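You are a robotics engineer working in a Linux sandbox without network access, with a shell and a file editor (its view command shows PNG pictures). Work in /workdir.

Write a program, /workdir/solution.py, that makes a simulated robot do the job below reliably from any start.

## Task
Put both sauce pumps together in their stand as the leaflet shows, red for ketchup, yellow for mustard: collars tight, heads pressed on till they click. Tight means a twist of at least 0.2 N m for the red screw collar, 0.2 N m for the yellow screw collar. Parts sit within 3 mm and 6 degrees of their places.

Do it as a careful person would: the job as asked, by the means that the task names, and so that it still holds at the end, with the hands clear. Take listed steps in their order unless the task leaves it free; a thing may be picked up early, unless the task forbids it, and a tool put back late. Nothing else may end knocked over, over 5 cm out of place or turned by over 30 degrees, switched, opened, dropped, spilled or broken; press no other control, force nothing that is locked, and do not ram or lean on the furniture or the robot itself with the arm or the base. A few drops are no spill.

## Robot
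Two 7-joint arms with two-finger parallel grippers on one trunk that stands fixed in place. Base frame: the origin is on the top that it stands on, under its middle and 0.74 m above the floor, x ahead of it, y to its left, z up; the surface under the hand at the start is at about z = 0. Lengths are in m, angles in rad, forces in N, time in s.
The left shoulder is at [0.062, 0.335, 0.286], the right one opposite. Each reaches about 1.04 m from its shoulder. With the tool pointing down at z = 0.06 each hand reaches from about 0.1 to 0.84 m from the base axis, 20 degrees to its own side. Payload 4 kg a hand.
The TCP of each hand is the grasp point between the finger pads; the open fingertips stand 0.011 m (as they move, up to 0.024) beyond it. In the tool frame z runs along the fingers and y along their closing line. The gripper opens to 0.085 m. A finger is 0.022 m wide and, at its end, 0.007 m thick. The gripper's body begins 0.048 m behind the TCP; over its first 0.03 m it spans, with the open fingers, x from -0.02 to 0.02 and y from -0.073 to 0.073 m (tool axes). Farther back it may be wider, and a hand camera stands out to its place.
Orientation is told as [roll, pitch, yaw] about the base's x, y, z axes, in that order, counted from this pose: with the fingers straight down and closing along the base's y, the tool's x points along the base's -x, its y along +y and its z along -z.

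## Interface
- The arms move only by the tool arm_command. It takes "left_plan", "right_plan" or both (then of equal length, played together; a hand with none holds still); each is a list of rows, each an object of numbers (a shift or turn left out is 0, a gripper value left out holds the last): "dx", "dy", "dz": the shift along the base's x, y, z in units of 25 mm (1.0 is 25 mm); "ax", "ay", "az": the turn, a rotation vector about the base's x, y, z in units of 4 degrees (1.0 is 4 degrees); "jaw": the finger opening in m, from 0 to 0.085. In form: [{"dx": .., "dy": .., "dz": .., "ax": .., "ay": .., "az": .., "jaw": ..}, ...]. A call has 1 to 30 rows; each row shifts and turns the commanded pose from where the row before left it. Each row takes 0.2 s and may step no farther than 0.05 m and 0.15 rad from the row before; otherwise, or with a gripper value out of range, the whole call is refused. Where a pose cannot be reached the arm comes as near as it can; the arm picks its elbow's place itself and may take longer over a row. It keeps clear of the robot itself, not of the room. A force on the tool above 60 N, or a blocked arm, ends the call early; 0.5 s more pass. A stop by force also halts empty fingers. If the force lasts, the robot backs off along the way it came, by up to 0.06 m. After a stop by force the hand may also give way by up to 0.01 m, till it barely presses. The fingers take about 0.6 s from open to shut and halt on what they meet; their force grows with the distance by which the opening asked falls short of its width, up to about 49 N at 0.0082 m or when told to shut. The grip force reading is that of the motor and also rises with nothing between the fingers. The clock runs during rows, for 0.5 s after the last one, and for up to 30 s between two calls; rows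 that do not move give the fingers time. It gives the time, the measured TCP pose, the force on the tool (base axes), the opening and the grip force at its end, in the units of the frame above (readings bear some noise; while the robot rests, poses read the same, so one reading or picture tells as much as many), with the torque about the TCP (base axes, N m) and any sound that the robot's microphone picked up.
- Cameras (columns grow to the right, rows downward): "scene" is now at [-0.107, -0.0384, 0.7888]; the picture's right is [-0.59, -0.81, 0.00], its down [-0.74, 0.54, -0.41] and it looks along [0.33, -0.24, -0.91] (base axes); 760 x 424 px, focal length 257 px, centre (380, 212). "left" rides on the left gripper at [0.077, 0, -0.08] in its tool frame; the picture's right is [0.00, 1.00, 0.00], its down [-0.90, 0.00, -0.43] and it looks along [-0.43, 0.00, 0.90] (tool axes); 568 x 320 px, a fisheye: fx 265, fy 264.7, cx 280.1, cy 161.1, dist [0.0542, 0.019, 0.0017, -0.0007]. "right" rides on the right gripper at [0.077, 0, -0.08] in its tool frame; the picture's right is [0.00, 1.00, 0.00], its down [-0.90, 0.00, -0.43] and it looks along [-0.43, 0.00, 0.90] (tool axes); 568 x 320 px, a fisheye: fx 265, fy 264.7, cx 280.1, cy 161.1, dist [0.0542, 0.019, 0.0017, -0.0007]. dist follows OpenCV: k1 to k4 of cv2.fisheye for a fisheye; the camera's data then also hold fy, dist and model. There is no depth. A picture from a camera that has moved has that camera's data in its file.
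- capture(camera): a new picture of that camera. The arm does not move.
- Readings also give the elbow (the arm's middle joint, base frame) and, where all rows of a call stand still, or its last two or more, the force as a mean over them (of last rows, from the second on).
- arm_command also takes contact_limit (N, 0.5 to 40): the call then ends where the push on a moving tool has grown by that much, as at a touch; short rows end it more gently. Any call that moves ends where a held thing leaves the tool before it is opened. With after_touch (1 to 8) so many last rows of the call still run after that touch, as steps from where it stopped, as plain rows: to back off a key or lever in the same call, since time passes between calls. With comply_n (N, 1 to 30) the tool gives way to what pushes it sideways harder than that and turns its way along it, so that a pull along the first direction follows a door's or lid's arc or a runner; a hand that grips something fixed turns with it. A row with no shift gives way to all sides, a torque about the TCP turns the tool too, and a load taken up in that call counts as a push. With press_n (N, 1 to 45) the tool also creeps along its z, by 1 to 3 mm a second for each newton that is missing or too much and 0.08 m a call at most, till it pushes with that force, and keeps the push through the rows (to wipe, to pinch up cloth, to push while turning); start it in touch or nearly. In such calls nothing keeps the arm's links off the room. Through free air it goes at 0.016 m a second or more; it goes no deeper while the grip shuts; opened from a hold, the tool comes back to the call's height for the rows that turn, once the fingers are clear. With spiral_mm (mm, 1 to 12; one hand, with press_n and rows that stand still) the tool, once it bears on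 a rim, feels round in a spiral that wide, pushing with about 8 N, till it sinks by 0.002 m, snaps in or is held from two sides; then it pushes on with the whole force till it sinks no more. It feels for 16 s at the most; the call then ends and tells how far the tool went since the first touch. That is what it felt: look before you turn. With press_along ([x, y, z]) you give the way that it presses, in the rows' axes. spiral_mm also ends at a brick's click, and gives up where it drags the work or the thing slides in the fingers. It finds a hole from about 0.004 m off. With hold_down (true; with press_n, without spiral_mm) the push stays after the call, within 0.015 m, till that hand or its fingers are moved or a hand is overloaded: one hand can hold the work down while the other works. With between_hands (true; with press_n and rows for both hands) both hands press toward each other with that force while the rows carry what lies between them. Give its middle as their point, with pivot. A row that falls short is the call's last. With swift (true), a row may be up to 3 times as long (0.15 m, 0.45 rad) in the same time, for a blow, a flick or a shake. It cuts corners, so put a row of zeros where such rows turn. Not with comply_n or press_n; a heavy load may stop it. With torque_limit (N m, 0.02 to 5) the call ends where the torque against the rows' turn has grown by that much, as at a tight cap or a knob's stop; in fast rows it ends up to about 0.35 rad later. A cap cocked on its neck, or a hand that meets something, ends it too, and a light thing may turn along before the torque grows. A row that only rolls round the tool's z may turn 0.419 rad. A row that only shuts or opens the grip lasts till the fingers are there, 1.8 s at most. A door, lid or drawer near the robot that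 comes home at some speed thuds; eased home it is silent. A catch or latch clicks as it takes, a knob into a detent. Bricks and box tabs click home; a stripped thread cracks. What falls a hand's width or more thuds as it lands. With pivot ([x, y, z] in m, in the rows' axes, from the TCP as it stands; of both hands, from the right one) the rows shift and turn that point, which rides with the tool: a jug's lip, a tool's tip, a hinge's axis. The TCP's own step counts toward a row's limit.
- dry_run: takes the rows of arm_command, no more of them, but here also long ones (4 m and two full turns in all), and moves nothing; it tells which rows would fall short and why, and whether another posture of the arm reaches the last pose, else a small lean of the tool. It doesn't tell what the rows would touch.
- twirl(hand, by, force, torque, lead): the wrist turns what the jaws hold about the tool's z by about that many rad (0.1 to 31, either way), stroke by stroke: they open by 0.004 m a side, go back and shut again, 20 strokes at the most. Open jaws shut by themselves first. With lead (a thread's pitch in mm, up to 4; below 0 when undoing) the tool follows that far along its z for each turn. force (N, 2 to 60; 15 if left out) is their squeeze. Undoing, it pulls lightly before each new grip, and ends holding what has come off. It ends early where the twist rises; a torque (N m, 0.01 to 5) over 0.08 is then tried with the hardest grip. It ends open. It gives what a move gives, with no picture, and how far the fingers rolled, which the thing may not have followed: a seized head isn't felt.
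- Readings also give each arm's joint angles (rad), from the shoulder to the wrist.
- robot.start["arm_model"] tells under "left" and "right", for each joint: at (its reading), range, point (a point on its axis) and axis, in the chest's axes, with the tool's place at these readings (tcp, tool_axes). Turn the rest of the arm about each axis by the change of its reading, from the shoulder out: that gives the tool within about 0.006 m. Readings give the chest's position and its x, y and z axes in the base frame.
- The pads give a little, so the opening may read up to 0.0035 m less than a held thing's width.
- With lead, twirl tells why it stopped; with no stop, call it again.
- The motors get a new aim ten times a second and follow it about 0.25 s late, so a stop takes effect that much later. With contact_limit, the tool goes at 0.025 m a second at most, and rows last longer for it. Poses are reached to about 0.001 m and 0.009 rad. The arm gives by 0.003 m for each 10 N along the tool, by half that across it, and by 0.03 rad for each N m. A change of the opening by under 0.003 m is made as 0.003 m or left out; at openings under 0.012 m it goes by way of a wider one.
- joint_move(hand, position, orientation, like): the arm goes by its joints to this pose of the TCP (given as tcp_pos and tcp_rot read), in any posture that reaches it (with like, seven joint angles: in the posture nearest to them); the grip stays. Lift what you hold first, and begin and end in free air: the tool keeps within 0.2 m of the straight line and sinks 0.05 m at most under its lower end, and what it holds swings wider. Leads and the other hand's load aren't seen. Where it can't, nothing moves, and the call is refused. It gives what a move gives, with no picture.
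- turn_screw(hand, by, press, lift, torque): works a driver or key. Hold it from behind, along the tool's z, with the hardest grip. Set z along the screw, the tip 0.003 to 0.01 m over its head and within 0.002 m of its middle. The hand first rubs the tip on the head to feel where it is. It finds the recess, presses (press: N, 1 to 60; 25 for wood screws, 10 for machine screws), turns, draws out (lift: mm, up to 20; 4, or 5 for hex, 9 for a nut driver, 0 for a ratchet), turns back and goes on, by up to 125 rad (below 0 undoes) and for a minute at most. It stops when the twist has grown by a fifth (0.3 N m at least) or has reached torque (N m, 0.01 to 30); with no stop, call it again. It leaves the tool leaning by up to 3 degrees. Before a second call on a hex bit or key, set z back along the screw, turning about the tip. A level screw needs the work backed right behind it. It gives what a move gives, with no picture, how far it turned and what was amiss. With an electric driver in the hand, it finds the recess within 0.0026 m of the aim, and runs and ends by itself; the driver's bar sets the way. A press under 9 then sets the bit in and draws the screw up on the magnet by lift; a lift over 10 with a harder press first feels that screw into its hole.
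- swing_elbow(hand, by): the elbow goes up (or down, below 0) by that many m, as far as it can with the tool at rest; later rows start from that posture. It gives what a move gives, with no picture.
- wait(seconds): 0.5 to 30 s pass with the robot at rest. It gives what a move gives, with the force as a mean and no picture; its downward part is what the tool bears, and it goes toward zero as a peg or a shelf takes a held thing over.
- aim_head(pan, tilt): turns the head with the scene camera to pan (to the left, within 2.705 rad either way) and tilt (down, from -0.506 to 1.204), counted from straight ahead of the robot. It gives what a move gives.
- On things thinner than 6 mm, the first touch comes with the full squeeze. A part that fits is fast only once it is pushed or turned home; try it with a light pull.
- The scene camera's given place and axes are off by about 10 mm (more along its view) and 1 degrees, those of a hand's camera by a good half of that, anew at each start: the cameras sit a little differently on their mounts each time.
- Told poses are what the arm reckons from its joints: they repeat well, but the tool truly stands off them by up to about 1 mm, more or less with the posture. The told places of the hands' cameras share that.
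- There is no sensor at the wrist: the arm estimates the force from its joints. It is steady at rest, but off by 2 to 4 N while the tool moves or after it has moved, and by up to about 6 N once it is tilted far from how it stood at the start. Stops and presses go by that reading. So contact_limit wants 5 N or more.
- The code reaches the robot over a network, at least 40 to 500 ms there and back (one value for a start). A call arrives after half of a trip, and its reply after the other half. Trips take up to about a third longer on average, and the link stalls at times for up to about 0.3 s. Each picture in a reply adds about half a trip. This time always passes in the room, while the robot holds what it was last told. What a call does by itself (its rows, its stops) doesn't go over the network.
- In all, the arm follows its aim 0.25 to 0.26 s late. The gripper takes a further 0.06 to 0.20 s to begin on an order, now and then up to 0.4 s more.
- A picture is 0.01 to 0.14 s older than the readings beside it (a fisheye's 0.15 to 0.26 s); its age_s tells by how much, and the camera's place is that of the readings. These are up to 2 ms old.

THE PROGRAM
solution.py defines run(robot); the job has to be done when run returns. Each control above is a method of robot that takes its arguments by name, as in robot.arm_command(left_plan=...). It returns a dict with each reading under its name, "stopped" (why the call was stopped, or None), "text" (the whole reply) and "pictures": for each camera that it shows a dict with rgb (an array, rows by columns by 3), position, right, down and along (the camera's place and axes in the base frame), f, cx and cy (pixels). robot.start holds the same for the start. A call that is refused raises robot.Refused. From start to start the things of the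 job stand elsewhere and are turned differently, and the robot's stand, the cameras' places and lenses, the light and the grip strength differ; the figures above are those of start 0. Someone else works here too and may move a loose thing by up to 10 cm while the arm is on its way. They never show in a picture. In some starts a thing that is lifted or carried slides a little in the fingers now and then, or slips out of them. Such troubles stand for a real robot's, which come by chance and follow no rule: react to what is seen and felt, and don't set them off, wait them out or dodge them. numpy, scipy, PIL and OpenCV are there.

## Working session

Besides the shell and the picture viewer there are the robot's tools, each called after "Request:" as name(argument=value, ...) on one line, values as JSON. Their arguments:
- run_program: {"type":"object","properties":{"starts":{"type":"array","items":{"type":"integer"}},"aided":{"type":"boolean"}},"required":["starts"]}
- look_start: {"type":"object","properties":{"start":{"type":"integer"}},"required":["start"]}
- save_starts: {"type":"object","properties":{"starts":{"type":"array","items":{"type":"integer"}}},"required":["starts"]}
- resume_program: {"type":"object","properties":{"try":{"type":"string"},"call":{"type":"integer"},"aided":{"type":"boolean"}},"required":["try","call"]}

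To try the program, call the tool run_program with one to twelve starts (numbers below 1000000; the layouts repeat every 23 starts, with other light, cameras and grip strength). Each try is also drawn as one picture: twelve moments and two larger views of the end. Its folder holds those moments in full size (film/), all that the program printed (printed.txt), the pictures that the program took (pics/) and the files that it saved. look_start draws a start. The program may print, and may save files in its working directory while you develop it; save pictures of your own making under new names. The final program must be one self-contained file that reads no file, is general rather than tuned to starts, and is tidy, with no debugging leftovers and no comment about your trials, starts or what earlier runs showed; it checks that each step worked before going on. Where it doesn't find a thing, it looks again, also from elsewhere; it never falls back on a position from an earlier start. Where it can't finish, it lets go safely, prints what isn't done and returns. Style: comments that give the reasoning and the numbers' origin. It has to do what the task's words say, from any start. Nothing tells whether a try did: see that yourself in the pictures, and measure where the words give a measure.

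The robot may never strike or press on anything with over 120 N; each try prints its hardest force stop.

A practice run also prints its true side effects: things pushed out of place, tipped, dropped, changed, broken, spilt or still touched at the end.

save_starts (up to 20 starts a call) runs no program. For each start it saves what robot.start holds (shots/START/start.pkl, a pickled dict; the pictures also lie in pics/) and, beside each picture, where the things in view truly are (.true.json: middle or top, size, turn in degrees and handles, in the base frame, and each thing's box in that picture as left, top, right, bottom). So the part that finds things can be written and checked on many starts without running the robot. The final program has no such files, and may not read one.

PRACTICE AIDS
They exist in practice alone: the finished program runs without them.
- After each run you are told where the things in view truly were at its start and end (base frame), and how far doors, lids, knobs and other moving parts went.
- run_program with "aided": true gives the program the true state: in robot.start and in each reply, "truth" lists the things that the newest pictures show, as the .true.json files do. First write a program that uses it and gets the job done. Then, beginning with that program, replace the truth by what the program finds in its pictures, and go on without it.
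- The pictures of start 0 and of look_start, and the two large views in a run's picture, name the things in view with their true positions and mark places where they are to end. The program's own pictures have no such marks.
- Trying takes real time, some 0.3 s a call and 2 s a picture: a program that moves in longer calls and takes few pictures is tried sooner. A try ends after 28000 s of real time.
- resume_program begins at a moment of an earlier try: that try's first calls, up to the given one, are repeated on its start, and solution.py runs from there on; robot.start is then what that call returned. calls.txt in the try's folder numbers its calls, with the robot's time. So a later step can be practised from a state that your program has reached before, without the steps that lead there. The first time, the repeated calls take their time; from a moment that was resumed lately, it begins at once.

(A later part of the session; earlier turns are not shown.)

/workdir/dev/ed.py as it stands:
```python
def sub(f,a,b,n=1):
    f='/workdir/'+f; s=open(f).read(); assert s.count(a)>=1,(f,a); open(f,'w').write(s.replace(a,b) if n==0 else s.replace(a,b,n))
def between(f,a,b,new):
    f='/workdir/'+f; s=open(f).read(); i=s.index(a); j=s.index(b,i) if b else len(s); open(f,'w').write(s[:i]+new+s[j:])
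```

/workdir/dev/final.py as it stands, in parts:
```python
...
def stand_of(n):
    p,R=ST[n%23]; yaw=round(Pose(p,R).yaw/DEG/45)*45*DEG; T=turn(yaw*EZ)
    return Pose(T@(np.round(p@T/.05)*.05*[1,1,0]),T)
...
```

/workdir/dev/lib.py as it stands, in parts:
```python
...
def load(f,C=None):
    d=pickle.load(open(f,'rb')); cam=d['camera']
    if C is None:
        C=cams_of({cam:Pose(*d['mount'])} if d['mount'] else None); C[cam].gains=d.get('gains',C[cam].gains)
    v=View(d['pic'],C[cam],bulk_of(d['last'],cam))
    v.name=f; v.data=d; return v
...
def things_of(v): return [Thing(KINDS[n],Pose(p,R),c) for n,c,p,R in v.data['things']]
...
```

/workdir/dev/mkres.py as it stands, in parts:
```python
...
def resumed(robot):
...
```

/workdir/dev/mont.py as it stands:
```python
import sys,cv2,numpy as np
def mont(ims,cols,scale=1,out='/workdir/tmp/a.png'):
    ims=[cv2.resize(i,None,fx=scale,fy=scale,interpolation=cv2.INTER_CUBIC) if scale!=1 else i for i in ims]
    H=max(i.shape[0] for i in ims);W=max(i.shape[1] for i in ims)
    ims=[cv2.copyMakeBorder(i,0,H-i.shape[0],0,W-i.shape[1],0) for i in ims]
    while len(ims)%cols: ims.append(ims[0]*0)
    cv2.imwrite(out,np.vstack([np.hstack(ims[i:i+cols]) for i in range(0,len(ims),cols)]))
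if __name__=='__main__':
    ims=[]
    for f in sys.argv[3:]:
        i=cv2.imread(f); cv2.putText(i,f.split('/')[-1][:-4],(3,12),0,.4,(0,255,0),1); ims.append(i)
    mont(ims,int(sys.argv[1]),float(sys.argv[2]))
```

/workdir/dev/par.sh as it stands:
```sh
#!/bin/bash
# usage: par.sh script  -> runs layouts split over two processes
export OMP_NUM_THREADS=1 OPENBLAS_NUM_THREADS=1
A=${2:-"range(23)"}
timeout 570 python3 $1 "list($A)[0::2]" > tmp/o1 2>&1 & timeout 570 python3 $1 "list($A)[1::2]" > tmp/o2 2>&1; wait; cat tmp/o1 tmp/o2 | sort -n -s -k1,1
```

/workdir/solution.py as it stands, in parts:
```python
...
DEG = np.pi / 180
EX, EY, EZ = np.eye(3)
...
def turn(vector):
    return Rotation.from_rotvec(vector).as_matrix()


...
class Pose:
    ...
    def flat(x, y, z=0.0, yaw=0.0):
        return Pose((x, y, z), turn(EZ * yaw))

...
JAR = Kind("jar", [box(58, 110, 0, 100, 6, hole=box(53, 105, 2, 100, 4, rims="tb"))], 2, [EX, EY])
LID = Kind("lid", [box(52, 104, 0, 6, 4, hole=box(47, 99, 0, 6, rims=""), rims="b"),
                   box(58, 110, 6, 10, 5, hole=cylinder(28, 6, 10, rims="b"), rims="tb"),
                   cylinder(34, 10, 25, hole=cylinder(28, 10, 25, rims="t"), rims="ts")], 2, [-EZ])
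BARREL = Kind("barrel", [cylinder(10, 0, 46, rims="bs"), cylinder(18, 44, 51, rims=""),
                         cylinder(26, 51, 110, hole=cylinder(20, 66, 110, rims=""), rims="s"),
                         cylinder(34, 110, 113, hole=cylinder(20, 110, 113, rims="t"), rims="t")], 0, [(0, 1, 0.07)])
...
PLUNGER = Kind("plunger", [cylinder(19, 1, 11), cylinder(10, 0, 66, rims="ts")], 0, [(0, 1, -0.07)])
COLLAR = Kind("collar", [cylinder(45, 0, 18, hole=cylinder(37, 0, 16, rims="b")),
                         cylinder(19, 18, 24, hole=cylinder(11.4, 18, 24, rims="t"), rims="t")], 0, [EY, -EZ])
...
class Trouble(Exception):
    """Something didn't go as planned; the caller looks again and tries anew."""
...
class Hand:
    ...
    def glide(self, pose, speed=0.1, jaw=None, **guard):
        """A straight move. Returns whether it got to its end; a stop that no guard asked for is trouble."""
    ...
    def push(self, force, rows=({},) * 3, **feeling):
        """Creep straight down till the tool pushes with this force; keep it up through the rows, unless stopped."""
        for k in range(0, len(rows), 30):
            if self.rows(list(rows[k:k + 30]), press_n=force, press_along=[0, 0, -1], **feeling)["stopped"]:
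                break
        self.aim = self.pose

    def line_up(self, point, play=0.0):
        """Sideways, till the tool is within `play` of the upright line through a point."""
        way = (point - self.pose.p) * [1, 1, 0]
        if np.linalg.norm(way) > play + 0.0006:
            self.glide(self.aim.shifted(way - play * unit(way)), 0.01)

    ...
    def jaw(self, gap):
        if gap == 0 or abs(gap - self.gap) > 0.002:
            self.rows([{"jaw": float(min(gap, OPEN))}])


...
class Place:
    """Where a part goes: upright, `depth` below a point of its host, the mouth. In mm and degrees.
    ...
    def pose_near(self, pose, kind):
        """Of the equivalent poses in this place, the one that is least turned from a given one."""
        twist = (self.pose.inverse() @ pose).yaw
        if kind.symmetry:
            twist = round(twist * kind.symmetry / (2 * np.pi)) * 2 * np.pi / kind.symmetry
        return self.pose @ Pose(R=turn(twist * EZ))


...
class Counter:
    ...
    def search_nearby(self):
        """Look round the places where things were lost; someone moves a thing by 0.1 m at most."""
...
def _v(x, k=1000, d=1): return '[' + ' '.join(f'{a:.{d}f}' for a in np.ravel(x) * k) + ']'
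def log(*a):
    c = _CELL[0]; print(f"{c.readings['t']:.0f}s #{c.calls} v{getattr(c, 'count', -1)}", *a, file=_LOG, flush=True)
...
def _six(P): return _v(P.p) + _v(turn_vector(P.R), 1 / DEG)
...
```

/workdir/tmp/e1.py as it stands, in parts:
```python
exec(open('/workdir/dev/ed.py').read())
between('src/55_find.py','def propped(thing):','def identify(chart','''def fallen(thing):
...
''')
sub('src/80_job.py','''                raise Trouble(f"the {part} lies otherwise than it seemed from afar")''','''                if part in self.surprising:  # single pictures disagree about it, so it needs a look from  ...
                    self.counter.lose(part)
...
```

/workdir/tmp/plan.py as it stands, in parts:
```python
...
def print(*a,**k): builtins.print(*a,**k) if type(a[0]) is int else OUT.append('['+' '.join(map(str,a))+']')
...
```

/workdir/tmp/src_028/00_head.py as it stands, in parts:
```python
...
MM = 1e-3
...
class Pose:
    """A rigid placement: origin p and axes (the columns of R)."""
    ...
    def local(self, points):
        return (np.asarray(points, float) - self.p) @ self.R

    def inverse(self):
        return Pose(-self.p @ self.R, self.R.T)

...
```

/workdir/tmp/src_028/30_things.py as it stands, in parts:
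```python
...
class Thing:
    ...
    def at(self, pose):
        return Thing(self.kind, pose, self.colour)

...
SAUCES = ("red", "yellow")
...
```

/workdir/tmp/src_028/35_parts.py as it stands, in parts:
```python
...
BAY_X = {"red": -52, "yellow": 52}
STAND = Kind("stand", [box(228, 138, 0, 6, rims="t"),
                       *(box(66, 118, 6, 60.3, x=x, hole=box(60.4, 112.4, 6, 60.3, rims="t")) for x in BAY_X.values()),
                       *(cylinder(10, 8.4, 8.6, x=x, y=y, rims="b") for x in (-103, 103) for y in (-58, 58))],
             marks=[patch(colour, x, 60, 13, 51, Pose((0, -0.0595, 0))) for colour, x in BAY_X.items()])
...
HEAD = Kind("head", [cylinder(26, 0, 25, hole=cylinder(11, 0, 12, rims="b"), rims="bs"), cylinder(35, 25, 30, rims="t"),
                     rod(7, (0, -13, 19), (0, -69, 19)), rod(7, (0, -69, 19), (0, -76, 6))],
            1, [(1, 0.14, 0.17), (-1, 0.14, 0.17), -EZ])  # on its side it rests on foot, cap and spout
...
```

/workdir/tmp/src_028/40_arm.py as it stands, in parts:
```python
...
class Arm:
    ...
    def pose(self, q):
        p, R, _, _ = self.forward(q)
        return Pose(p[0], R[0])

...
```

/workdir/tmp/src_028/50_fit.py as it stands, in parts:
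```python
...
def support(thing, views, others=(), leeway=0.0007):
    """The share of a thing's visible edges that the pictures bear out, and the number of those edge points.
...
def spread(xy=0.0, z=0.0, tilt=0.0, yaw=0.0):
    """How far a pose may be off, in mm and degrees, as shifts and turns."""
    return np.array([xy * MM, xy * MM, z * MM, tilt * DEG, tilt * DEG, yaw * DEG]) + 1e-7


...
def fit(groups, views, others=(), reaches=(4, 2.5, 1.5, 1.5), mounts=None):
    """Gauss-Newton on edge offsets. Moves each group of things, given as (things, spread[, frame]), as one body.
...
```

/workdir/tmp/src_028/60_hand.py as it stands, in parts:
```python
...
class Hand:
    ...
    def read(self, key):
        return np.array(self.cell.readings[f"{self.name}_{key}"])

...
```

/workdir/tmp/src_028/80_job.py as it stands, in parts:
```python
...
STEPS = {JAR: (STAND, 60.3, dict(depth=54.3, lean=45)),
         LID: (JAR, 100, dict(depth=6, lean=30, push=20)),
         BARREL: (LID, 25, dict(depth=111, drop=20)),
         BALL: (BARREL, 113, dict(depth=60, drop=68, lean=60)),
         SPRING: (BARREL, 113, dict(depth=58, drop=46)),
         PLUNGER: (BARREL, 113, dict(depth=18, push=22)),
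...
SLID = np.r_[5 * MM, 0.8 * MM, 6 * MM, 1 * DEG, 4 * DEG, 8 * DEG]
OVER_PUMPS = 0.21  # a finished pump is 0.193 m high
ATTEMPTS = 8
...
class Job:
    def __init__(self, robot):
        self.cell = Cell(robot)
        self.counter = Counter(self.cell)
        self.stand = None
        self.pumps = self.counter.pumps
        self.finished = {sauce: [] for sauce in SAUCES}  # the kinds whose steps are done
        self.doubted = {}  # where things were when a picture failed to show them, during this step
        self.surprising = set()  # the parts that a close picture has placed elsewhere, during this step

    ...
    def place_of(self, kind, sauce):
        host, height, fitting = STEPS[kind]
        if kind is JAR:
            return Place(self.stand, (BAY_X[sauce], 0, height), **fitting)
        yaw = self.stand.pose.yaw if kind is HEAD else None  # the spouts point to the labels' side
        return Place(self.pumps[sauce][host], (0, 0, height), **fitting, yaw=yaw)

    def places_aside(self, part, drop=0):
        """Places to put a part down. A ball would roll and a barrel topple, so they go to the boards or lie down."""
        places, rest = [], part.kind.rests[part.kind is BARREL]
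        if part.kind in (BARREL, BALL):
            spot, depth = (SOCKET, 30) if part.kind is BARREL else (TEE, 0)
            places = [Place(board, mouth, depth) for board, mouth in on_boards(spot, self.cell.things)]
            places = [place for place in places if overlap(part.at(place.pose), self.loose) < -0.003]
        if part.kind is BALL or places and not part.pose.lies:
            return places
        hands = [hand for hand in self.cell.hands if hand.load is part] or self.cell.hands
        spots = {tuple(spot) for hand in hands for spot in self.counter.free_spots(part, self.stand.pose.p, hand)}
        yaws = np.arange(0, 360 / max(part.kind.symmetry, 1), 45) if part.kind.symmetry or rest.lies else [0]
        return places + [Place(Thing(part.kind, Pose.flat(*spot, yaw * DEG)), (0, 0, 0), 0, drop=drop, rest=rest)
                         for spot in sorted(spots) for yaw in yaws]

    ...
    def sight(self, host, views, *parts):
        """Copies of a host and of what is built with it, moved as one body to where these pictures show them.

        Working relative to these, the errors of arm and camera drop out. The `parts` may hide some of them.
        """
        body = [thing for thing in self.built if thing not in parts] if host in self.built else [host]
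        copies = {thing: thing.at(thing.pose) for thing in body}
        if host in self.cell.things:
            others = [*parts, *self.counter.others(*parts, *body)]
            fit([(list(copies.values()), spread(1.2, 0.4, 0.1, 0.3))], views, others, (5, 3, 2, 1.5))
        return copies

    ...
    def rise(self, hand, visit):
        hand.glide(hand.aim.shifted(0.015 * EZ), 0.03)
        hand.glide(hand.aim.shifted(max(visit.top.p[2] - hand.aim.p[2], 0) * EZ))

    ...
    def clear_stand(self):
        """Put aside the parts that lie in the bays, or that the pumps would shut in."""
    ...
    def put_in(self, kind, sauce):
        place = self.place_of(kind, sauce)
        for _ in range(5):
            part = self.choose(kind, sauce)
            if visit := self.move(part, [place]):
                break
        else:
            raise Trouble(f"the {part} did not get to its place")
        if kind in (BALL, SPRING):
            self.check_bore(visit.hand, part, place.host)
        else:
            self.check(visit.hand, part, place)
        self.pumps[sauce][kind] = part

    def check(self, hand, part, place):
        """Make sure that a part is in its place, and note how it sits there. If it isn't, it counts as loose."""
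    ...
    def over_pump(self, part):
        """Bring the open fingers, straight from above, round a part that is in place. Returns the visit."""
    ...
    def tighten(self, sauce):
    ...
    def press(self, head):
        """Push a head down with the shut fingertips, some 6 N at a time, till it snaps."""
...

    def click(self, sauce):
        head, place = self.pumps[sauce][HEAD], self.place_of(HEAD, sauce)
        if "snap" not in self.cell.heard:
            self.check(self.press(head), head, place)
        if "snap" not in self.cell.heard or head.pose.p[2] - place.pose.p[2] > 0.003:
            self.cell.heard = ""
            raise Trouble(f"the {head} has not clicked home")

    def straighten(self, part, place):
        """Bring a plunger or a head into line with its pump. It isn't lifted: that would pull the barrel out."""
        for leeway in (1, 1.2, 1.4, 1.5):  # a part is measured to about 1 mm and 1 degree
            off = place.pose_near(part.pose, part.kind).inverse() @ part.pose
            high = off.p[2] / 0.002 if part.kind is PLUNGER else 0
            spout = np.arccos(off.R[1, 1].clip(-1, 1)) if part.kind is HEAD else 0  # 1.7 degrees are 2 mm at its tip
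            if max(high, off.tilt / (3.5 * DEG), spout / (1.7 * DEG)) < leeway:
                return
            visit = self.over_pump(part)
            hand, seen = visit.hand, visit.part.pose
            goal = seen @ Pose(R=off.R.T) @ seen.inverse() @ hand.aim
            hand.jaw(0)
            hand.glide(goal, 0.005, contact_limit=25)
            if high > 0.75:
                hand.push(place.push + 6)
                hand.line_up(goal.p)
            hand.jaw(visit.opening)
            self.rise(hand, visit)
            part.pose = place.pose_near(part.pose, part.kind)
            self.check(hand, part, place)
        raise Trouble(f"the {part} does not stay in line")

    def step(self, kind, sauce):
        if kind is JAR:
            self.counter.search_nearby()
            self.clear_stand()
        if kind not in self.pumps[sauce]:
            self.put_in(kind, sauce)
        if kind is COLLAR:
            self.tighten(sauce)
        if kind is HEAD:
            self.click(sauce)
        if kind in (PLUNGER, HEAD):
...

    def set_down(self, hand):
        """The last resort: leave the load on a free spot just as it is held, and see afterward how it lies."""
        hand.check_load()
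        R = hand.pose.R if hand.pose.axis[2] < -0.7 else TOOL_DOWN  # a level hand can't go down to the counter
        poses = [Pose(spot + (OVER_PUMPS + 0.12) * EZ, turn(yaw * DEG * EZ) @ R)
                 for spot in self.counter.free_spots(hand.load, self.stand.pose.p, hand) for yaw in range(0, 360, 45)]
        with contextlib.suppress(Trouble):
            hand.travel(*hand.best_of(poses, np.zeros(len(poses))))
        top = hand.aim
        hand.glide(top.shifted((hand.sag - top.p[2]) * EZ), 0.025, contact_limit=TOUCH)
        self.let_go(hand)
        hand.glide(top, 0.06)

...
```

```bash
cd /workdir && python dev/final.py 026; python dev/final.py 019; cat dev/lib.py; python - <<'EOF'
import pickle
d=pickle.load(open('runs/026_start173/v150.pkl','rb'))
for t in d['truth'][:6]: print(t)
EOF
```

```text
173 r 
173 y 
174 r jar(1.0 1.0 0)
174 y 
175 r jar(-0.8 -0.5 0)
175 y 
176 r 
176 y 
177 r jar(0.9 -1.2 0)
177 y jar(-0.6 -0.5 0)
178 r 
178 y 
179 r jar(0.9 -1.2 0)
179 y 
180 r jar(-1.3 -0.5 0)
180 y 
181 r 
181 y 
182 r jar(-0.5 0.2 0)
182 y jar(-0.6 -0.5 0)
183 r jar(-0.5 -1.2 0)
183 y 
184 r jar(1.0 1.0 0)
184 y 
102 r jar(0.2 0.9 0) lid(0.2 0.9 -0) plu(0.2 0.9 0) col(0.2 0.9 0) hea(0.2 0.3 0 y0)
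102 y jar(0.1 0.2 0) lid(0.1 0.2 -0) plu(0.1 0.2 0) col(0.1 0.2 0) hea(0.1 -0.4 1 t2 y0)
105 r jar(0.0 0.0 0) lid(0.0 0.0 -0) plu(0.0 0.0 0 t1) col(0.0 0.0 0) hea(0.0 -0.5 0 t1 y-1)
105 y jar(-1.0 -1.0 0) lid(-1.0 -1.0 -0) plu(-1.0 -1.0 0) col(-1.0 -1.0 0) hea(-2.0 -1.5 -1 t3 y-1)
112 r jar(0.0 1.0 0) lid(0.0 1.0 -0) plu(0.0 1.0 0) col(0.0 1.0 0) hea(0.0 0.5 1 t3 y0)
112 y jar(0.0 -1.0 0) lid(0.0 -1.0 -0) plu(1.0 -1.0 0) col(0.0 -1.0 0) hea(1.0 -1.5 1 t2 y0)
117 r jar(-0.5 0.2 0) lid(-0.5 0.2 -0) plu(0.2 -0.5 0) col(-0.5 0.2 0) hea(-0.5 -0.4 0 t1 y-1)
117 y jar(0.1 0.2 0) lid(0.1 0.2 -0) plu(-0.6 -0.5 0) col(0.1 0.2 0) hea(-0.6 -1.1 0 y0)
119 r jar(0.2 0.9 0) lid(-0.5 0.2 -0) plu(0.2 0.9 0) col(-0.5 0.2 0) hea(0.2 0.3 1 t2 y0)
119 y jar(1.5 -1.2 0) lid(0.8 -1.9 -0) plu(0.8 -1.9 0) col(0.8 -1.9 0) hea(0.1 -1.8 -1 t1 y0)
121 r jar(0.2 0.9 0) lid(-4.8 0.2 2 t8)
121 y jar(0.1 0.2 0) lid(0.1 0.2 -0) plu(0.8 0.9 0) col(0.1 0.2 0) hea(1.5 1.0 1 t3 y0)
123 r jar(1.0 1.0 0) lid(1.0 1.0 -0) plu(2.0 1.0 0 t1) col(1.0 1.0 0) hea(2.0 0.5 0 t2 y-1)
123 y jar(0.0 -1.0 0) lid(0.0 -1.0 -0) plu(0.0 -1.0 0) col(0.0 -1.0 0) hea(0.0 -1.5 -1 t2 y0)
126 r jar(0.2 0.9 0) lid(-0.5 1.6 -0) plu(0.2 2.3 0) col(-0.5 1.6 0) hea(0.2 1.7 1 t1 y0)
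126 y jar(0.1 0.2 0) lid(0.1 0.2 -0) plu(0.1 0.2 0) col(0.1 0.2 0) hea(0.1 -0.4 1 t1 y0)
129 r jar(-0.1 0.2 0) lid(-0.1 0.2 -0) plu(-0.1 0.2 0) col(-0.1 0.2 0) hea(0.6 0.3 1 t1 y0)
129 y jar(-0.2 0.9 0) lid(-0.2 0.9 -0) plu(-0.9 1.6 0 t1) col(-0.2 0.9 0) hea(-0.9 1.0 1 t1 y0)
134 r jar(-0.5 0.2 0) lid(-0.5 0.2 -0) plu(-1.3 0.9 0) col(-0.5 0.2 0) hea(-1.3 0.3 1 t2 y0)
134 y jar(-0.6 0.9 0) lid(-1.3 1.6 -0) plu(-1.3 1.6 0) col(-1.3 1.6 0) hea(-2.0 1.7 1 t2 y0)
135 r jar(1.0 -1.0 0) lid(1.0 -1.0 -0) plu(1.0 -1.0 0) col(1.0 -1.0 0) hea(1.0 -0.5 1 t2 y0)
135 y jar(1.0 -0.0 0) lid(0.0 -0.0 -0) plu(1.0 -0.0 0) col(0.0 -0.0 0) hea(2.0 -0.5 -1 t2 y1)
136 r jar(0.2 -0.5 0) lid(-4.1 0.9 2 t8)
136 y jar(-0.6 0.9 0) lid(-0.6 0.9 -0)
import sys,pickle,glob,time,json,os; sys.path.insert(0,'/workdir/dev')
from mont import mont
for _f in sorted(glob.glob('/workdir/src/*.py')): exec(compile(open(_f).read(),_f,'exec'))
np.set_printoptions(precision=3,suppress=True,linewidth=170)
def six(x): return Pose(np.array(x[:3])*MM,turn(np.array(x[3:6])*DEG))
def start_of(n): return pickle.load(open(f'/workdir/shots/{n%23}/start.pkl','rb'))
def tool_of(last,h): return Pose(last[h+'_tcp_pos'],Rotation.from_euler('xyz',last[h+'_tcp_rot']).as_matrix()@TOOL_DOWN)
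_arms={}
def bulk_of(last,cam):
    out=[]
    for h in HANDS:
        if h not in _arms: _arms[h]=Arm(start_of(0),h)
        P=tool_of(last,h); A=_arms[h]
        out+=[carried(gripper(min(max(last[h+'_finger_gap'],0),.085)),P.p[None],P.R[None])[0],A.link_balls(np.array(last[h+'_joint angles']))[0,:None if h!=cam else -4],[[*A.shoulder[:2],z,.048] for z in np.arange(.04,.3,.03)]]
    return np.vstack(out)
def cams_of(mounts=None):
    C={n:Camera(n) for n in ('left','right','scene')}
    for n,m in (mounts or {}).items(): C[n].mount=m
    return C
def load(f,C=None):
    d=pickle.load(open(f,'rb')); cam=d['camera']
    if C is None:
        C=cams_of({cam:Pose(*d['mount'])} if d['mount'] else None); C[cam].gains=d.get('gains',C[cam].gains)
    v=View(d['pic'],C[cam],bulk_of(d['last'],cam))
    v.name=f; v.data=d; return v
def views_of(run,mounts=None,cams=HANDS,bal=True,n=None):
    C=cams_of(mounts)
    vs=[v for v in (load(f,C) for f in sorted(glob.glob(f'/workdir/runs/{run}/v???.pkl'))[:n]) if v.camera.name in cams]
    if bal:
        for c in cams: balance(C[c],vs[:16])
        for v in vs: v.develop()
    return vs
def shown(v): return (v.rgb[:,:,::-1]*(.6+.4*v.free[...,None])).astype(np.uint8)
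M3={'right':six([-0.95,-0.38,-7.33,.93,.08,.73]),'left':six([6.07,.88,-1.09,-.19,-.01,-.14])}
C3=cams_of(M3)
def load_old(f,cam='right'):
    d=pickle.load(open(f,'rb')); v=View(d['pic'],C3[cam],bulk_of(d['last'],cam)); v.name=f; v.data=d; return v
def crop(v,things,others=(),z=4,pad=10,reach=2,draw=True):
    things=[t for t in things if v.faces(t)]
    if not things: return np.zeros((10,10,3),np.uint8)
    uv=np.vstack([v.project(t.pose(t.kind.skin)) for t in things])
    lo,hi=np.maximum(uv.min(0)-pad,0).astype(int),np.minimum(uv.max(0)+pad,v.size).astype(int)
    if (hi-lo).min()<3: return np.zeros((10,10,3),np.uint8)
    if z>20: z=z/(hi-lo).max()
    im=cv2.resize(shown(v)[lo[1]:hi[1],lo[0]:hi[0]],None,fx=z,fy=z,interpolation=cv2.INTER_CUBIC)
    for t in things if draw else ():
        P,px,ac,lit,inner=visible_edges(t,v,[o for o in [*things,*others] if o is not t])
        if not len(P): continue
        o,c=find_edges(v,t.colour,px,ac,lit,inner,reach)
        for a,b,w in zip(px,px+o[:,None]*ac,c):
            A=tuple(((a-lo+.5)*z-.5).round().astype(int).tolist()); B=tuple(((b-lo+.5)*z-.5).round().astype(int).tolist())
            if w>.3: cv2.line(im,A,B,(0,200,0),1)
            cv2.circle(im,A,1,(255,60,0) if w>.3 else (255,0,255),-1)
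    return im
BOARD=BOARDS[0]
NAMES={'sauce jar':'JAR','jar lid':'LID','pump barrel':'BARREL','valve ball':'BALL','pump spring':'SPRING','plunger':'PLUNGER','screw collar':'COLLAR','pump head':'HEAD','drying board':'BOARD','leaflet':'LEAFLET'}
def from_truth(t):
    n=t['name']; col=n.split()[0] if n.split()[0] in SAUCES else None
    k=globals().get(NAMES.get(n[len(col)+1:] if col else n,'_none'))
    if k is None: return None
    col=col or {'SPRING':'wire','BOARD':'blue'}.get(k.name.upper())
    R=turn(EZ*t['yaw']*DEG)
    c=np.array([0,-.0305 if k is HEAD else 0,t['size'][2]/2])
    th=Thing(k,Pose(np.array(t['centre'])-R@c,R),col); th.true_tilt=t['tilt']; th.true_centre=np.array(t['centre']); return th
def truth_things(tr): return [x for x in map(from_truth,tr) if x]
RUNS={int(r.split('start')[1])%23:r.split('/')[-1] for r in sorted(glob.glob('/workdir/runs/01[345]_start*'))}
def all_truth(vs):
    T=[]
    for v in vs:
        for t in truth_things(v.data['truth'] or []):
            if not any(o.kind is t.kind and np.linalg.norm(o.pose.p-t.pose.p)<.01 for o in T): T.append(t)
    for t in T:
        if t.kind is BOARD:
            b=[t.pose.local(o.middle) for o in T if o.kind is BALL and np.linalg.norm(o.middle-t.middle)<.07]
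            if b and b[0][0]<0 or not b and support(Thing(BOARDS[1],t.pose,'blue'),vs)[0]>support(t,vs)[0]: t.kind=BOARDS[1]
    return T
def to_six(P): return np.r_[P.p/MM,turn_vector(P.R)/DEG]
def mount_of(vs,cam):
    v=[v for v in vs if v.camera.name==cam][0]; return v.told.inverse()@v.pose
def cal_views(L):
    m=pickle.load(open('/workdir/tmp/mounts.pkl','rb'))[L]; return views_of(RUNS[L],{c:six(x) for c,x in m.items()})
def cams(vs): return list({v.camera.name:v.camera for v in vs}.values())
def truth_all(L,vs):
    ST=pickle.load(open('/workdir/tmp/stands.pkl','rb')); T=all_truth(vs)+[Thing(STAND,Pose(*ST[L]).shifted(-ST[L][0][2]*EZ))]; T[-1].true_tilt=0; return T
def best_views(vs,t,n,b=8): return sorted([v for v in vs if v.faces(t) and v.shows(v.project(t.middle[None]),b)[0]],key=lambda v:np.linalg.norm(v.pose.p-t.middle))[:n]
KINDS={k.name:k for k in (*STEPS,STAND,LEAFLET,BOARDS[0])}
def things_of(v): return [Thing(KINDS[n],Pose(p,R),c) for n,c,p,R in v.data['things']]
def held_of(v):
    for h,(n,c,p,R) in v.data['holds'].items(): return Thing(KINDS[n],tool_of(v.data['last'],h)@Pose(p,R),c)
def logged(run,pat):
    import re
    return [(f[:-7]+f'v{int(l.split()[2][1:]):03d}.pkl',l) for f in sorted(glob.glob(f'/workdir/runs/{run}/log.txt')) for l in open(f) if re.search(pat,l)]
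def nearest_truth(v,t):
    T=[x for x in truth_things(v.data['truth'] or []) if x.kind is t.kind]
    return min(T,key=lambda x:np.linalg.norm(x.true_centre-t.middle)) if T else None
def tile(ims,cols,out='/workdir/tmp/a.png'):
    h,w=max(i.shape[0] for i in ims),max(i.shape[1] for i in ims); im=np.zeros((h*-(-len(ims)//cols),w*cols,3),np.uint8)
    for k,i in enumerate(ims): im[k//cols*h:k//cols*h+i.shape[0],k%cols*w:k%cols*w+i.shape[1]]=i
    cv2.imwrite(out,im)
def around(v,p,r,z,things=(),raw=False):
    c=v.project(p); M=np.array([[z,0,z*(r-c[0])],[0,z,z*(r-c[1])]]); im=cv2.warpAffine(v.rgb[:,:,::-1] if raw else shown(v),M,(int(2*r*z),)*2,flags=cv2.INTER_CUBIC)
    for t in things:
        for a in visible_edges(t,v,())[1]: cv2.circle(im,tuple((a*z+M[:,2]).round().astype(int).tolist()),1,(0,0,255),-1)
    return imTraceback (most recent call last):
  File "<stdin>", line 2, in <module>
FileNotFoundError: [Errno 2] No such file or directory: 'runs/026_start173/v150.pkl'
```

```bash
cd /workdir && cat > tmp/hf.py <<'EOF'
exec(open('/workdir/dev/final.py').read().split("if __name__")[0])
import re
END={208:((.553,-.088,.179),(.479,-.012,.178)),209:((.553,-.085,.179),(.479,-.012,.179)),210:((.481,-.002,.178),(.479,.103,.179)),211:((.553,-.086,.179),(.479,-.013,.18)),
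212:((.554,-.085,.179),(.479,-.013,.18)),213:((.553,-.086,.178),(.48,-.012,.178)),214:((.553,-.084,.177),(.48,-.01,.178)),215:((.602,.179,.179),(.496,.18,.178)),
216:((.553,-.084,.178),(.479,-.013,.179)),217:((.553,-.086,.179),(.481,-.009,.178)),218:((.552,-.086,.179),(.48,-.013,.179)),219:((.479,-.103,.179),(.48,.002,.179))}
CASES=[]
for d in sorted(glob.glob('runs/019_*/')+glob.glob('runs/028_*/')):
    for c in SAUCES:
        L=[l for l in open(d+'log.txt') if f'inspect {c} head' in l]
        if L: CASES.append((d,c,int(L[-1].split()[2][1:])))
C0=np.array([0,-.0305,.015])
def setup(i):
    d,c,k=CASES[i]; n=int(d.split('start')[1][:-1]); S=stand_of(n)
    vs=[load(d+f'v{j:03d}.pkl') for j in range(k-3,k+1)]
    T=things_of(vs[-1]); stand=[t for t in T if t.kind is STAND][0]
    head=[t for t in T if t.kind is HEAD and t.colour==c][0]
    built=[t for t in T if t.kind in STEPS and t is not head and abs(abs(stand.pose.local(t.pose.p)[0])-.052)<.005 and abs(stand.pose.local(t.pose.p)[1])<.005]
    if n in END: tr=np.array(END[n][c=='yellow'])
    else: tr=np.array([t for v in vs for t in v.data['truth'] or [] if t['name']==f'{c} pump head'][-1]['centre'])
    nom=Pose((BAY_X[c]*MM,0,.163))
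    return n,c,vs,T,stand,head,built,nom,(S.local(tr)-nom(C0))/MM
if __name__=='__main__':
  out=[]
  for i in eval(sys.argv[1]):
    if i>=len(CASES): continue
    n,c,vs,T,stand,head,built,nom,true=setup(i)
    rest=[t for t in T if t not in built and t is not stand and t is not head]
    body=[t.at(t.pose) for t in [stand,*built]]
    fit([(body,spread(1.2,.4,.1,.3))],vs,[head,*rest],(5,3,2,1.5))
    err=body[0].pose@stand.pose.inverse(); h=head.at(err@head.pose)
    fit([([h],spread(1.5,3,3,4),Pose(h.pose.p))],vs,body+rest,(8,5,3,2,1.5))
    A=(body[0].pose.local(h.pose(C0))-nom(C0))/MM
    s=body[0].at(body[0].pose)
    fit([([s],spread(1.2,.4,.1,.3))],vs,[h,*body[1:],*rest],(3,2,1.5))
    B=(s.pose.local(h.pose(C0))-nom(C0))/MM
    sh,cnt=support(s,vs,[h,*body[1:],*rest])
    print(i,n,c[0],'true',true.round(1),'A',(A-true).round(1),'B',(B-true).round(1),f'{sh:.2f}/{cnt:.0f}',flush=True)
EOF
dev/par.sh tmp/hf.py "range(46)" | tee tmp/hf.out; python - <<'EOF'
import re,numpy as np
R=np.array([[np.array(x.split(),float) for x in re.findall(r'\[(.*?)\]',l)] for l in open('/workdir/tmp/hf.out') if 'true' in l])
print(R.mean(0).round(2), R.std(0).round(2))
EOF
```

```text
0 102 r true [0.2 0.3 0. ] A [-0.5 -1.1  0.3] B [-0.2 -0.2  0.4] 0.69/872
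1 102 y true [ 0.1 -0.4  1. ] A [-0.3  0.2  0.7] B [-0.4  0.4  0.7] 0.72/1055
2 105 r true [ 0.  -0.5  0. ] A [-0.9  0.9 -0.3] B [-0.6  0.5 -0.2] 0.69/1161
3 105 y true [-2.  -1.5 -1. ] A [1.  1.3 1.7] B [0.5 0.5 1.4] 0.64/1226
4 112 r true [0.  0.5 1. ] A [-1.6  0.7 -0.8] B [-0.8  0.3 -0.6] 0.75/1006
5 112 y true [ 1.  -1.5  1. ] A [-1.9  0.7 -0.6] B [-1.1  0.2 -0.6] 0.73/1081
6 117 r true [-0.5 -0.4  0. ] A [ 0.8 -0.3 -0.5] B [ 0.5  0.5 -0.2] 0.70/948
7 117 y true [-0.6 -1.1  0. ] A [ 0.3  0.9 -0.5] B [-0.1  0.6 -0.3] 0.74/1159
8 119 r true [0.2 0.3 1. ] A [-1.3  1.4 -0.4] B [-0.9  1.  -0.2] 0.70/890
9 119 y true [ 0.1 -1.8 -1. ] A [-0.5  1.5  0.4] B [-0.3  0.7  0.6] 0.72/1017
10 121 y true [1.5 1.  1. ] A [-0.6 -1.7 -0.6] B [-0.7 -1.  -0.3] 0.74/1090
11 123 r true [ 2.  -1.5 -1. ] A [-1.5  0.8  0.7] B [-0.7  0.2  0.6] 0.69/1051
12 123 y true [ 0.  -1.5 -1. ] A [-0.8  0.2  0.6] B [-0.5  0.2  0.4] 0.68/1219
13 126 r true [0.2 1.7 1. ] A [-0.9 -0.3 -0.5] B [-0.4  0.3 -0.3] 0.73/1198
14 126 y true [ 0.1 -0.4  1. ] A [-0.6 -0.5 -0.3] B [-0.4 -0.1 -0.1] 0.75/996
15 129 r true [0.6 0.3 1. ] A [-0.2  0.5 -0.3] B [-0.3  0.4 -0.3] 0.72/805
16 129 y true [-0.9  1.   1. ] A [-0.1 -0.4 -0.8] B [-0.1  0.2 -0.7] 0.68/872
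17 134 r true [-1.3  0.3  1. ] A [ 0.6 -0.1 -0.4] B [ 0.2  0.4 -0.4] 0.73/867
18 134 y true [-2.   1.7  1. ] A [ 1.4 -1.1 -0.6] B [ 0.6 -0.5 -0.4] 0.73/1103
19 135 r true [ 1.  -0.5  1. ] A [-1.  -0.2 -0.7] B [-0.2 -0.1 -0.5] 0.72/1161
20 135 y true [ 2.  -0.5 -1. ] A [-2.3  0.4  0. ] B [-1.2  0.2 -0. ] 0.66/984
21 208 r true [-1.3  1.7  1. ] A [-0.5 -0.1 -1. ] B [-0.6  0.  -0.6] 0.67/934
22 208 y true [0.8 0.3 0. ] A [ 0.4 -0.9 -1.7] B [ 0.4 -0.3 -1.4] 0.72/1050
23 209 r true [ 0.9 -0.4  1. ] A [ 0.7  1.1 -1.1] B [-0.2  0.7 -0.9] 0.69/866
24 209 y true [0.8 0.3 1. ] A [ 1.2 -0.2 -1.7] B [ 0.4 -0.3 -1.1] 0.56/837
25 210 r true [ 0.  -0.5  0. ] A [-1.   1.6 -0.1] B [-0.3  0.8  0.2] 0.70/947
26 210 y true [1.  1.5 1. ] A [-1.1  0.3 -1.3] B [-0.3  0.4 -0.9] 0.73/1135
27 211 r true [0.2 0.3 1. ] A [0.1 0.  0.2] B [0.3 0.1 0.1] 0.70/889
28 211 y true [0.1 1.  2. ] A [-0.2 -0.1 -0.6] B [-0.3  0.  -0.5] 0.73/977
29 212 r true [ 0.2 -1.1  1. ] A [-0.2 -0.9  0.2] B [-0.6 -0.5  0.2] 0.67/906
30 212 y true [0.1 1.  2. ] A [ 0.8  1.1 -0.7] B [ 0.2  0.6 -0.5] 0.70/1060
31 213 r true [0.2 0.3 0. ] A [-0.2 -0.3  0.3] B [-0.2 -0.3  0.3] 0.71/832
32 213 y true [ 0.1 -0.4  0. ] A [ 0.5  0.3 -0. ] B [0.3 0.2 0. ] 0.78/1084
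33 214 r true [ 1.6 -1.1 -1. ] A [-0.2 -0.2  0.2] B [-0.2 -0.2  0.1] 0.70/926
34 214 y true [ 1.5 -1.8  0. ] A [-0.4  1.1  0.1] B [-0.5  0.5  0.2] 0.75/1139
35 215 r true [0.  1.5 1. ] A [ 1.8 -2.  -1.3] B [ 1.6 -1.8 -1.2] 0.70/999
36 215 y true [2.  0.5 0. ] A [ 0.2 -0.2 -1.2] B [-0.1 -0.4 -1. ] 0.73/977
37 216 r true [ 1.6 -1.1  0. ] A [-0.7  1.3 -1.1] B [-0.7  0.6 -0.8] 0.72/893
38 216 y true [0.1 1.  1. ] A [-0.4  0.7 -0.4] B [-0.5  0.4 -0.2] 0.73/1082
39 217 r true [0.2 0.3 1. ] A [-0.  -1.1 -0.6] B [-0.2 -0.1 -0.5] 0.75/1191
40 217 y true [ 1.5 -3.3  0. ] A [-0.8 -0.4 -0.8] B [-0.8 -0.2 -0.5] 0.71/1209
41 218 r true [0.9 1.  1. ] A [ 1.3 -0.8 -0.4] B [ 0.5 -0.7 -0.2] 0.72/887
42 218 y true [-0.6  0.3  1. ] A [ 1.2  0.5 -1.3] B [ 0.3  0.  -0.9] 0.65/995
43 219 r true [-1.   1.5  1. ] A [ 1.3 -0.6 -0.9] B [ 0.6  0.1 -0.7] 0.68/1197
44 219 y true [0.  0.5 1. ] A [ 0.9 -0.9 -1.1] B [ 0.3 -0.8 -0.8] 0.77/1037
[[ 0.28 -0.03  0.51]
 [-0.14  0.07 -0.43]
 [-0.17  0.08 -0.28]] [[0.96 1.12 0.78]
 [0.93 0.86 0.68]
 [0.53 0.52 0.55]]
```

```bash
cd /workdir && grep -l "contact_limit': 25" runs/02[378]_*/log.txt; cat > tmp/e.py <<'EOF'
exec(open('/workdir/dev/ed.py').read())
F='src/80_job.py'
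sub(F, """    def places_aside(self, part, drop=0):""", '''    def final_place(self, kind, sauce):
        """A pump's play in its bay and its plunger's lean add up to over 3 mm, so a head is set by the stand itself."""
        if kind is HEAD:
            return Place(self.stand, (BAY_X[sauce], 0, STEM_TOP), **STEPS[HEAD][2])
        return self.place_of(kind, sauce)

    def places_aside(self, part, drop=0):''')
sub(F, """OVER_PUMPS = 0.21""", """STEM_TOP = 175  # mm over the counter: the sum of the heights above, less the depths
OVER_PUMPS = 0.21""")
sub(F, """        Working relative to these, the errors of arm and camera drop out. The `parts` may hide some of them.
        \"\"\"
        body = [thing for thing in self.built if thing not in parts] if host in self.built else [host]
""", """        Working relative to these, the errors of arm and camera drop out. The `parts` may hide some of them.
        The stand is large enough to be sighted alone, and only it never shifts.
        \"\"\"
        in_pump = host in self.built and host is not self.stand
        body = [thing for thing in self.built if thing not in parts] if in_pump else [host]
""")
sub(F, """            self.check(visit.hand, part, place)
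        self.pumps[sauce][kind] = part""", """            self.check(visit.hand, part, self.final_place(kind, sauce))
        self.pumps[sauce][kind] = part""")
between(F, "    def click(self, sauce):", "    def set_down(self, hand):", '''    def click(self, sauce):
        head, place = self.pumps[sauce][HEAD], self.final_place(HEAD, sauce)
        if "snap" not in self.cell.heard:
            self.check(self.press(head), head, place)
        if "snap" not in self.cell.heard or head.pose.p[2] - place.pose.p[2] > 0.003:
            self.cell.heard = ""
            raise Trouble(f"the {head} has not clicked home")
        self.clicked.add(head)

    def straighten(self, part, place):
        """Bring a plunger or a head into line. It isn't lifted: that would pull the barrel out."""
        for leeway in (1, 1.2, 1.4, 1.5):  # the widest still keeps within the task's 3 mm and 6 degrees
            off = place.pose_near(part.pose, part.kind).inverse() @ part.pose
            if part.kind is PLUNGER:  # its foot is centred by the bore
                excess, high = Pose(R=off.R), off.p[2] / 0.002
                faults = [high]
            else:  # 1.7 degrees are 2 mm at the spout's tip
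                excess, high = Pose(off.p * [1, 1, 0], off.R), 0
                faults = [np.hypot(*(off(point) - point)[:2]) / 0.0016 for point in (0 * EZ, HEAD.middle)]
                faults.append(np.arccos(off.R[1, 1].clip(-1, 1)) / (1.7 * DEG))
            if max(*faults, off.tilt / (3.5 * DEG)) < leeway:
                return
            visit = self.over_pump(part)
            hand, seen = visit.hand, visit.part.pose
            goal = seen @ excess.inverse() @ seen.inverse() @ hand.aim
            hand.jaw(0)
            hand.glide(goal, 0.005, contact_limit=25)
            if high > 0.75:
                hand.push(place.push + 6)
            hand.line_up(goal.p)
            hand.jaw(visit.opening)
            self.rise(hand, visit)
            part.pose = place.pose_near(part.pose, part.kind)
            self.check(hand, part, place)
        raise Trouble(f"the {part} does not stay in line")

    def step(self, kind, sauce):
        if kind is JAR:
            self.counter.search_nearby()
            self.clear_stand()
        if kind not in self.pumps[sauce]:
            self.put_in(kind, sauce)
        part = self.pumps[sauce][kind]
        if kind is COLLAR:
            self.tighten(sauce)
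        if kind is HEAD and part not in self.clicked:
            self.click(sauce)
        if kind in (PLUNGER, HEAD):
            place = self.final_place(kind, sauce)
            self.straighten(part, place)
            part.pose = place.pose_near(part.pose, kind)

''')
sub(F, """        self.doubted = {}  # where things""", """        self.clicked = set()  # the heads that were heard to snap on
        self.doubted = {}  # where things""")
EOF
python tmp/e.py; awk 'length > 120 {print FILENAME":"FNR": "length}' src/*.py; python dev/lint.py
python - <<'EOF'
exec(open('/workdir/dev/lib.py').read())
z=0
for k in (JAR,LID,BARREL,PLUNGER):
    z+=STEPS[k][1]-STEPS[k][2]['depth']; print(k.name,z)
print(z+66, HEAD.middle)
EOF
cat > tmp/body.py <<'EOF'
def run(robot):
    job = resumed(robot)
    S = job.stand
    for t in job.cell.things:
        q = S.pose.local(t.pose.p)
        if t.kind in STEPS and abs(abs(q[0]) - .052) < .006 and abs(q[1]) < .006:
            job.pumps[SAUCES[int(q[0] > 0)]][t.kind] = t
    job.cell.hands[0].parked = True
    rng = np.random.default_rng(1)
    hand = job.cell.hands[1]
    def truth(head, sauce):
        t = [t for t in _TRUTH['now'] if t['name'] == f'{sauce} pump head'][0]
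        T = Pose.flat(0.495, -0.0707, 0, 135 * DEG)
        log('   TRUE', sauce, _v(T.local(t['centre']) - [BAY_X[sauce] * MM, -.0305, .178]), t['tilt'], t['yaw'])
    for k, sauce in enumerate(['yellow', 'red', 'yellow', 'red', 'yellow', 'red', 'yellow']):
        head, place = job.pumps[sauce][HEAD], job.final_place(HEAD, sauce)
        log('=====', sauce, 'head')
        if k:
            a = rng.uniform(0, 6.28)
            head.pose = place.pose @ Pose([.003 * np.cos(a), .003 * np.sin(a), 0], turn(rng.normal(0, 2, 3) * DEG))
            wrong = place.pose.inverse() @ head.pose
            head.pose = place.pose
            visit = job.over_pump(head); h = visit.hand; seen = visit.part.pose
            h.jaw(0); h.glide(seen @ wrong @ seen.inverse() @ h.aim, 0.005, contact_limit=25); h.jaw(visit.opening); job.rise(h, visit)
            log('  disturbed by', _six(wrong)); hand = h
        job.check(hand, head, place); truth(head, sauce)
        try: job.straighten(head, place)
        except Trouble as t: print(t)
        truth(head, sauce)
        head.pose = place.pose
EOF
python dev/mkres.py 028_start217/v200.pkl tmp/body.py && python -m py_compile solution.py; tail -8 runs/028_start217/calls.txt
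```

```text
jar 6.0
lid 100.0
barrel 14.0
plunger 109.0
175.0 [ 0.    -0.031  0.015]
929 1528.9 s joint_move
930 1530.1 s wait
931 1530.2 s capture
932 1533.9 s joint_move
933 1535.1 s wait
934 1535.2 s capture
935 1538.7 s joint_move
936 1541.3 s joint_move
```

Request:
resume_program(try="028_start217", call=936, aided=true)

```text
start 217: the program ran to its end; ended at 2008 s after 318 calls; force stops 0; side effects: none; picture: runs/029_start217/film.png
truly, at the start (base frame, m): sauce jar middle [0.779, -0.167, 0.05], turned 146.0 degrees; red jar lid middle [0.915, -0.384, 0.013], turned -144.0 degrees; pump barrel middle [0.8, -0.344, 0.057], turned -71.0 degrees; valve ball middle [0.635, -0.175, 0.027], turned 132.0 degrees; pump spring middle [0.521, -0.262, 0.02], turned -85.0 degrees; red plunger middle [0.573, -0.092, 0.039], turned 38.0 degrees; sauce jar middle [0.138, -0.071, 0.05], turned 77.0 degrees; yellow jar lid middle [0.191, 0.271, 0.013], turned 91.0 degrees; pump barrel middle [0.494, -0.075, 0.063], turned -91.0 degrees; valve ball middle [0.321, 0.077, 0.027], turned 133.0 degrees; pump spring middle [0.345, -0.111, 0.02], turned -68.0 degrees; yellow plunger middle [0.381, 0.267, 0.033], turned -74.0 degrees; red screw collar middle [0.665, -0.046, 0.012], turned -23.0 degrees; red pump head middle [0.565, 0.077, 0.015], turned -73.0 degrees; yellow screw collar middle [0.374, -0.029, 0.016], turned -122.0 degrees; yellow pump head middle [0.425, 0.153, 0.015], turned -133.0 degrees
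truly, at the end (base frame, m): sauce jar middle [0.531, -0.108, 0.056], turned 135.0 degrees; red jar lid middle [0.531, -0.108, 0.112], turned -46.0 degrees; pump barrel middle [0.457, -0.034, 0.07], turned -154.0 degrees; valve ball middle [0.531, -0.108, 0.073], turned 171.0 degrees; pump spring middle [0.456, -0.034, 0.089], turned -101.0 degrees; red plunger middle [0.53, -0.108, 0.142], turned 30.0 degrees; sauce jar middle [0.457, -0.033, 0.056], turned -45.0 degrees; yellow jar lid middle [0.457, -0.033, 0.112], turned 134.0 degrees; pump barrel middle [0.531, -0.108, 0.07], turned -132.0 degrees; valve ball middle [0.457, -0.034, 0.073], turned -28.0 degrees; pump spring middle [0.531, -0.108, 0.089], turned -97.0 degrees; yellow plunger middle [0.457, -0.034, 0.142], turned -85.0 degrees; red screw collar middle [0.531, -0.108, 0.125], turned -32.0 degrees; red pump head middle [0.552, -0.086, 0.178], turned 135.0 degrees; yellow screw collar middle [0.457, -0.033, 0.125], turned -161.0 degrees; yellow pump head middle [0.478, -0.012, 0.179], turned 134.0 degrees
```

```bash
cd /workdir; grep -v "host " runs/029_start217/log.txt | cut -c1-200
```

```text
1543s #1 v-1 ===== yellow head
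1561s #13 v3   inspect yellow head [1.2 -2.6 0.4][0.9 0.6 -0.6] err[0.7 -0.6 -0.2] tilt 1.1/1 yaw 134.4/134.0
1561s #13 v3    TRUE yellow [1.5 -3.2 0.0] 1 134.0
1561s #13 v3  over_pump yellow head
1594s #38 v9   inspect yellow head [0.3 1.5 0.2][-1.8 0.6 -0.6] err[0.9 -0.7 -0.9] tilt 1.9/2 yaw 134.3/135.0
1594s #38 v9  over_pump yellow head
1632s #64 v15   inspect yellow head [0.8 1.5 0.1][-1.5 0.3 -0.2] err[0.5 -0.2 -0.2] tilt 1.5/2 yaw 134.8/135.0
1632s #64 v15    TRUE yellow [0.8 1.7 1.0] 2 135.0
1632s #64 v15 ===== red head
1632s #64 v15  over_pump red head
1652s #77 v17   disturbed by [-3.0 -0.2 0.0][1.6 0.7 -2.6]
1669s #89 v21   inspect red head [-0.4 1.2 -0.3][-1.0 0.9 -4.7] err[-0.3 0.0 -0.8] tilt 1.3/1 yaw 130.2/129.0
1669s #89 v21    TRUE red [-3.4 1.0 1.0] 1 129.0
1669s #89 v21  over_pump red head
1708s #115 v27   inspect red head [0.3 1.0 -0.3][-0.5 0.3 -0.3] err[0.9 -0.6 -1.1] tilt 0.6/1 yaw 134.6/135.0
1708s #115 v27    TRUE red [0.9 1.0 1.0] 1 135.0
1708s #115 v27 ===== yellow head
1708s #115 v27  over_pump yellow head
1730s #130 v29   disturbed by [-1.1 2.8 0.0][0.9 -1.1 1.2]
1747s #142 v33   inspect yellow head [0.2 1.9 0.1][0.3 0.3 0.5] err[0.8 -0.3 -0.1] tilt 0.4/0 yaw 135.4/136.0
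1747s #142 v33    TRUE yellow [0.8 1.7 0.0] 0 136.0
1747s #142 v33  over_pump yellow head
1785s #168 v39   inspect yellow head [0.1 -0.8 0.0][0.1 0.1 -0.4] err[1.1 0.1 -0.1] tilt 0.1/0 yaw 134.6/134.0
1785s #168 v39    TRUE yellow [0.1 -0.4 0.0] 0 134.0
1785s #168 v39 ===== red head
1785s #168 v39  over_pump red head
1805s #181 v41   disturbed by [-2.9 -0.9 0.0][0.6 0.1 1.1]
1822s #193 v45   inspect red head [-1.3 0.5 -0.4][-0.6 0.4 0.0] err[0.3 -0.3 -0.1] tilt 0.8/1 yaw 135.0/135.0
1822s #193 v45    TRUE red [-1.2 0.3 0.0] 1 135.0
1822s #193 v45    TRUE red [-1.2 0.3 0.0] 1 135.0
1822s #193 v45 ===== yellow head
1822s #193 v45  over_pump yellow head
1842s #206 v47   disturbed by [-1.4 2.6 0.0][-0.3 -1.0 1.2]
1859s #218 v51   inspect yellow head [-1.2 1.6 0.1][0.1 -0.0 1.2] err[0.7 0.1 -0.1] tilt 0.1/0 yaw 136.2/136.0
1859s #218 v51    TRUE yellow [-0.6 1.7 0.0] 0 136.0
1859s #218 v51  over_pump yellow head
1896s #243 v57   inspect yellow head [-1.3 0.4 -0.1][0.0 -0.0 -0.1] err[0.1 -0.6 -0.2] tilt 0.0/0 yaw 134.8/135.0
1896s #243 v57    TRUE yellow [-1.3 -0.4 0.0] 0 135.0
1896s #243 v57 ===== red head
1896s #243 v57  over_pump red head
1916s #256 v59   disturbed by [2.0 2.2 0.0][-0.6 -1.6 -0.5]
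1933s #268 v63   inspect red head [0.7 1.1 -0.4][-0.4 -0.1 -0.1] err[0.6 -0.4 -0.3] tilt 0.4/1 yaw 134.9/135.0
1933s #268 v63    TRUE red [0.9 1.0 0.0] 1 135.0
1933s #268 v63    TRUE red [0.9 1.0 0.0] 1 135.0
1933s #268 v63 ===== yellow head
1933s #268 v63  over_pump yellow head
1954s #281 v65   disturbed by [-0.0 -3.0 0.0][-0.6 2.6 2.0]
1971s #293 v69   inspect yellow head [-1.5 -0.9 0.1][-1.7 0.8 1.4] err[0.1 -0.5 -0.1] tilt 1.9/2 yaw 136.4/136.0
1971s #293 v69    TRUE yellow [-0.6 -1.1 1.0] 2 136.0
1971s #293 v69  over_pump yellow head
2008s #318 v75   inspect yellow head [1.0 0.8 0.1][-1.5 1.2 -0.7] err[0.9 -0.5 -0.2] tilt 1.9/2 yaw 134.2/134.0
2008s #318 v75    TRUE yellow [1.5 1.0 1.0] 2 134.0
```

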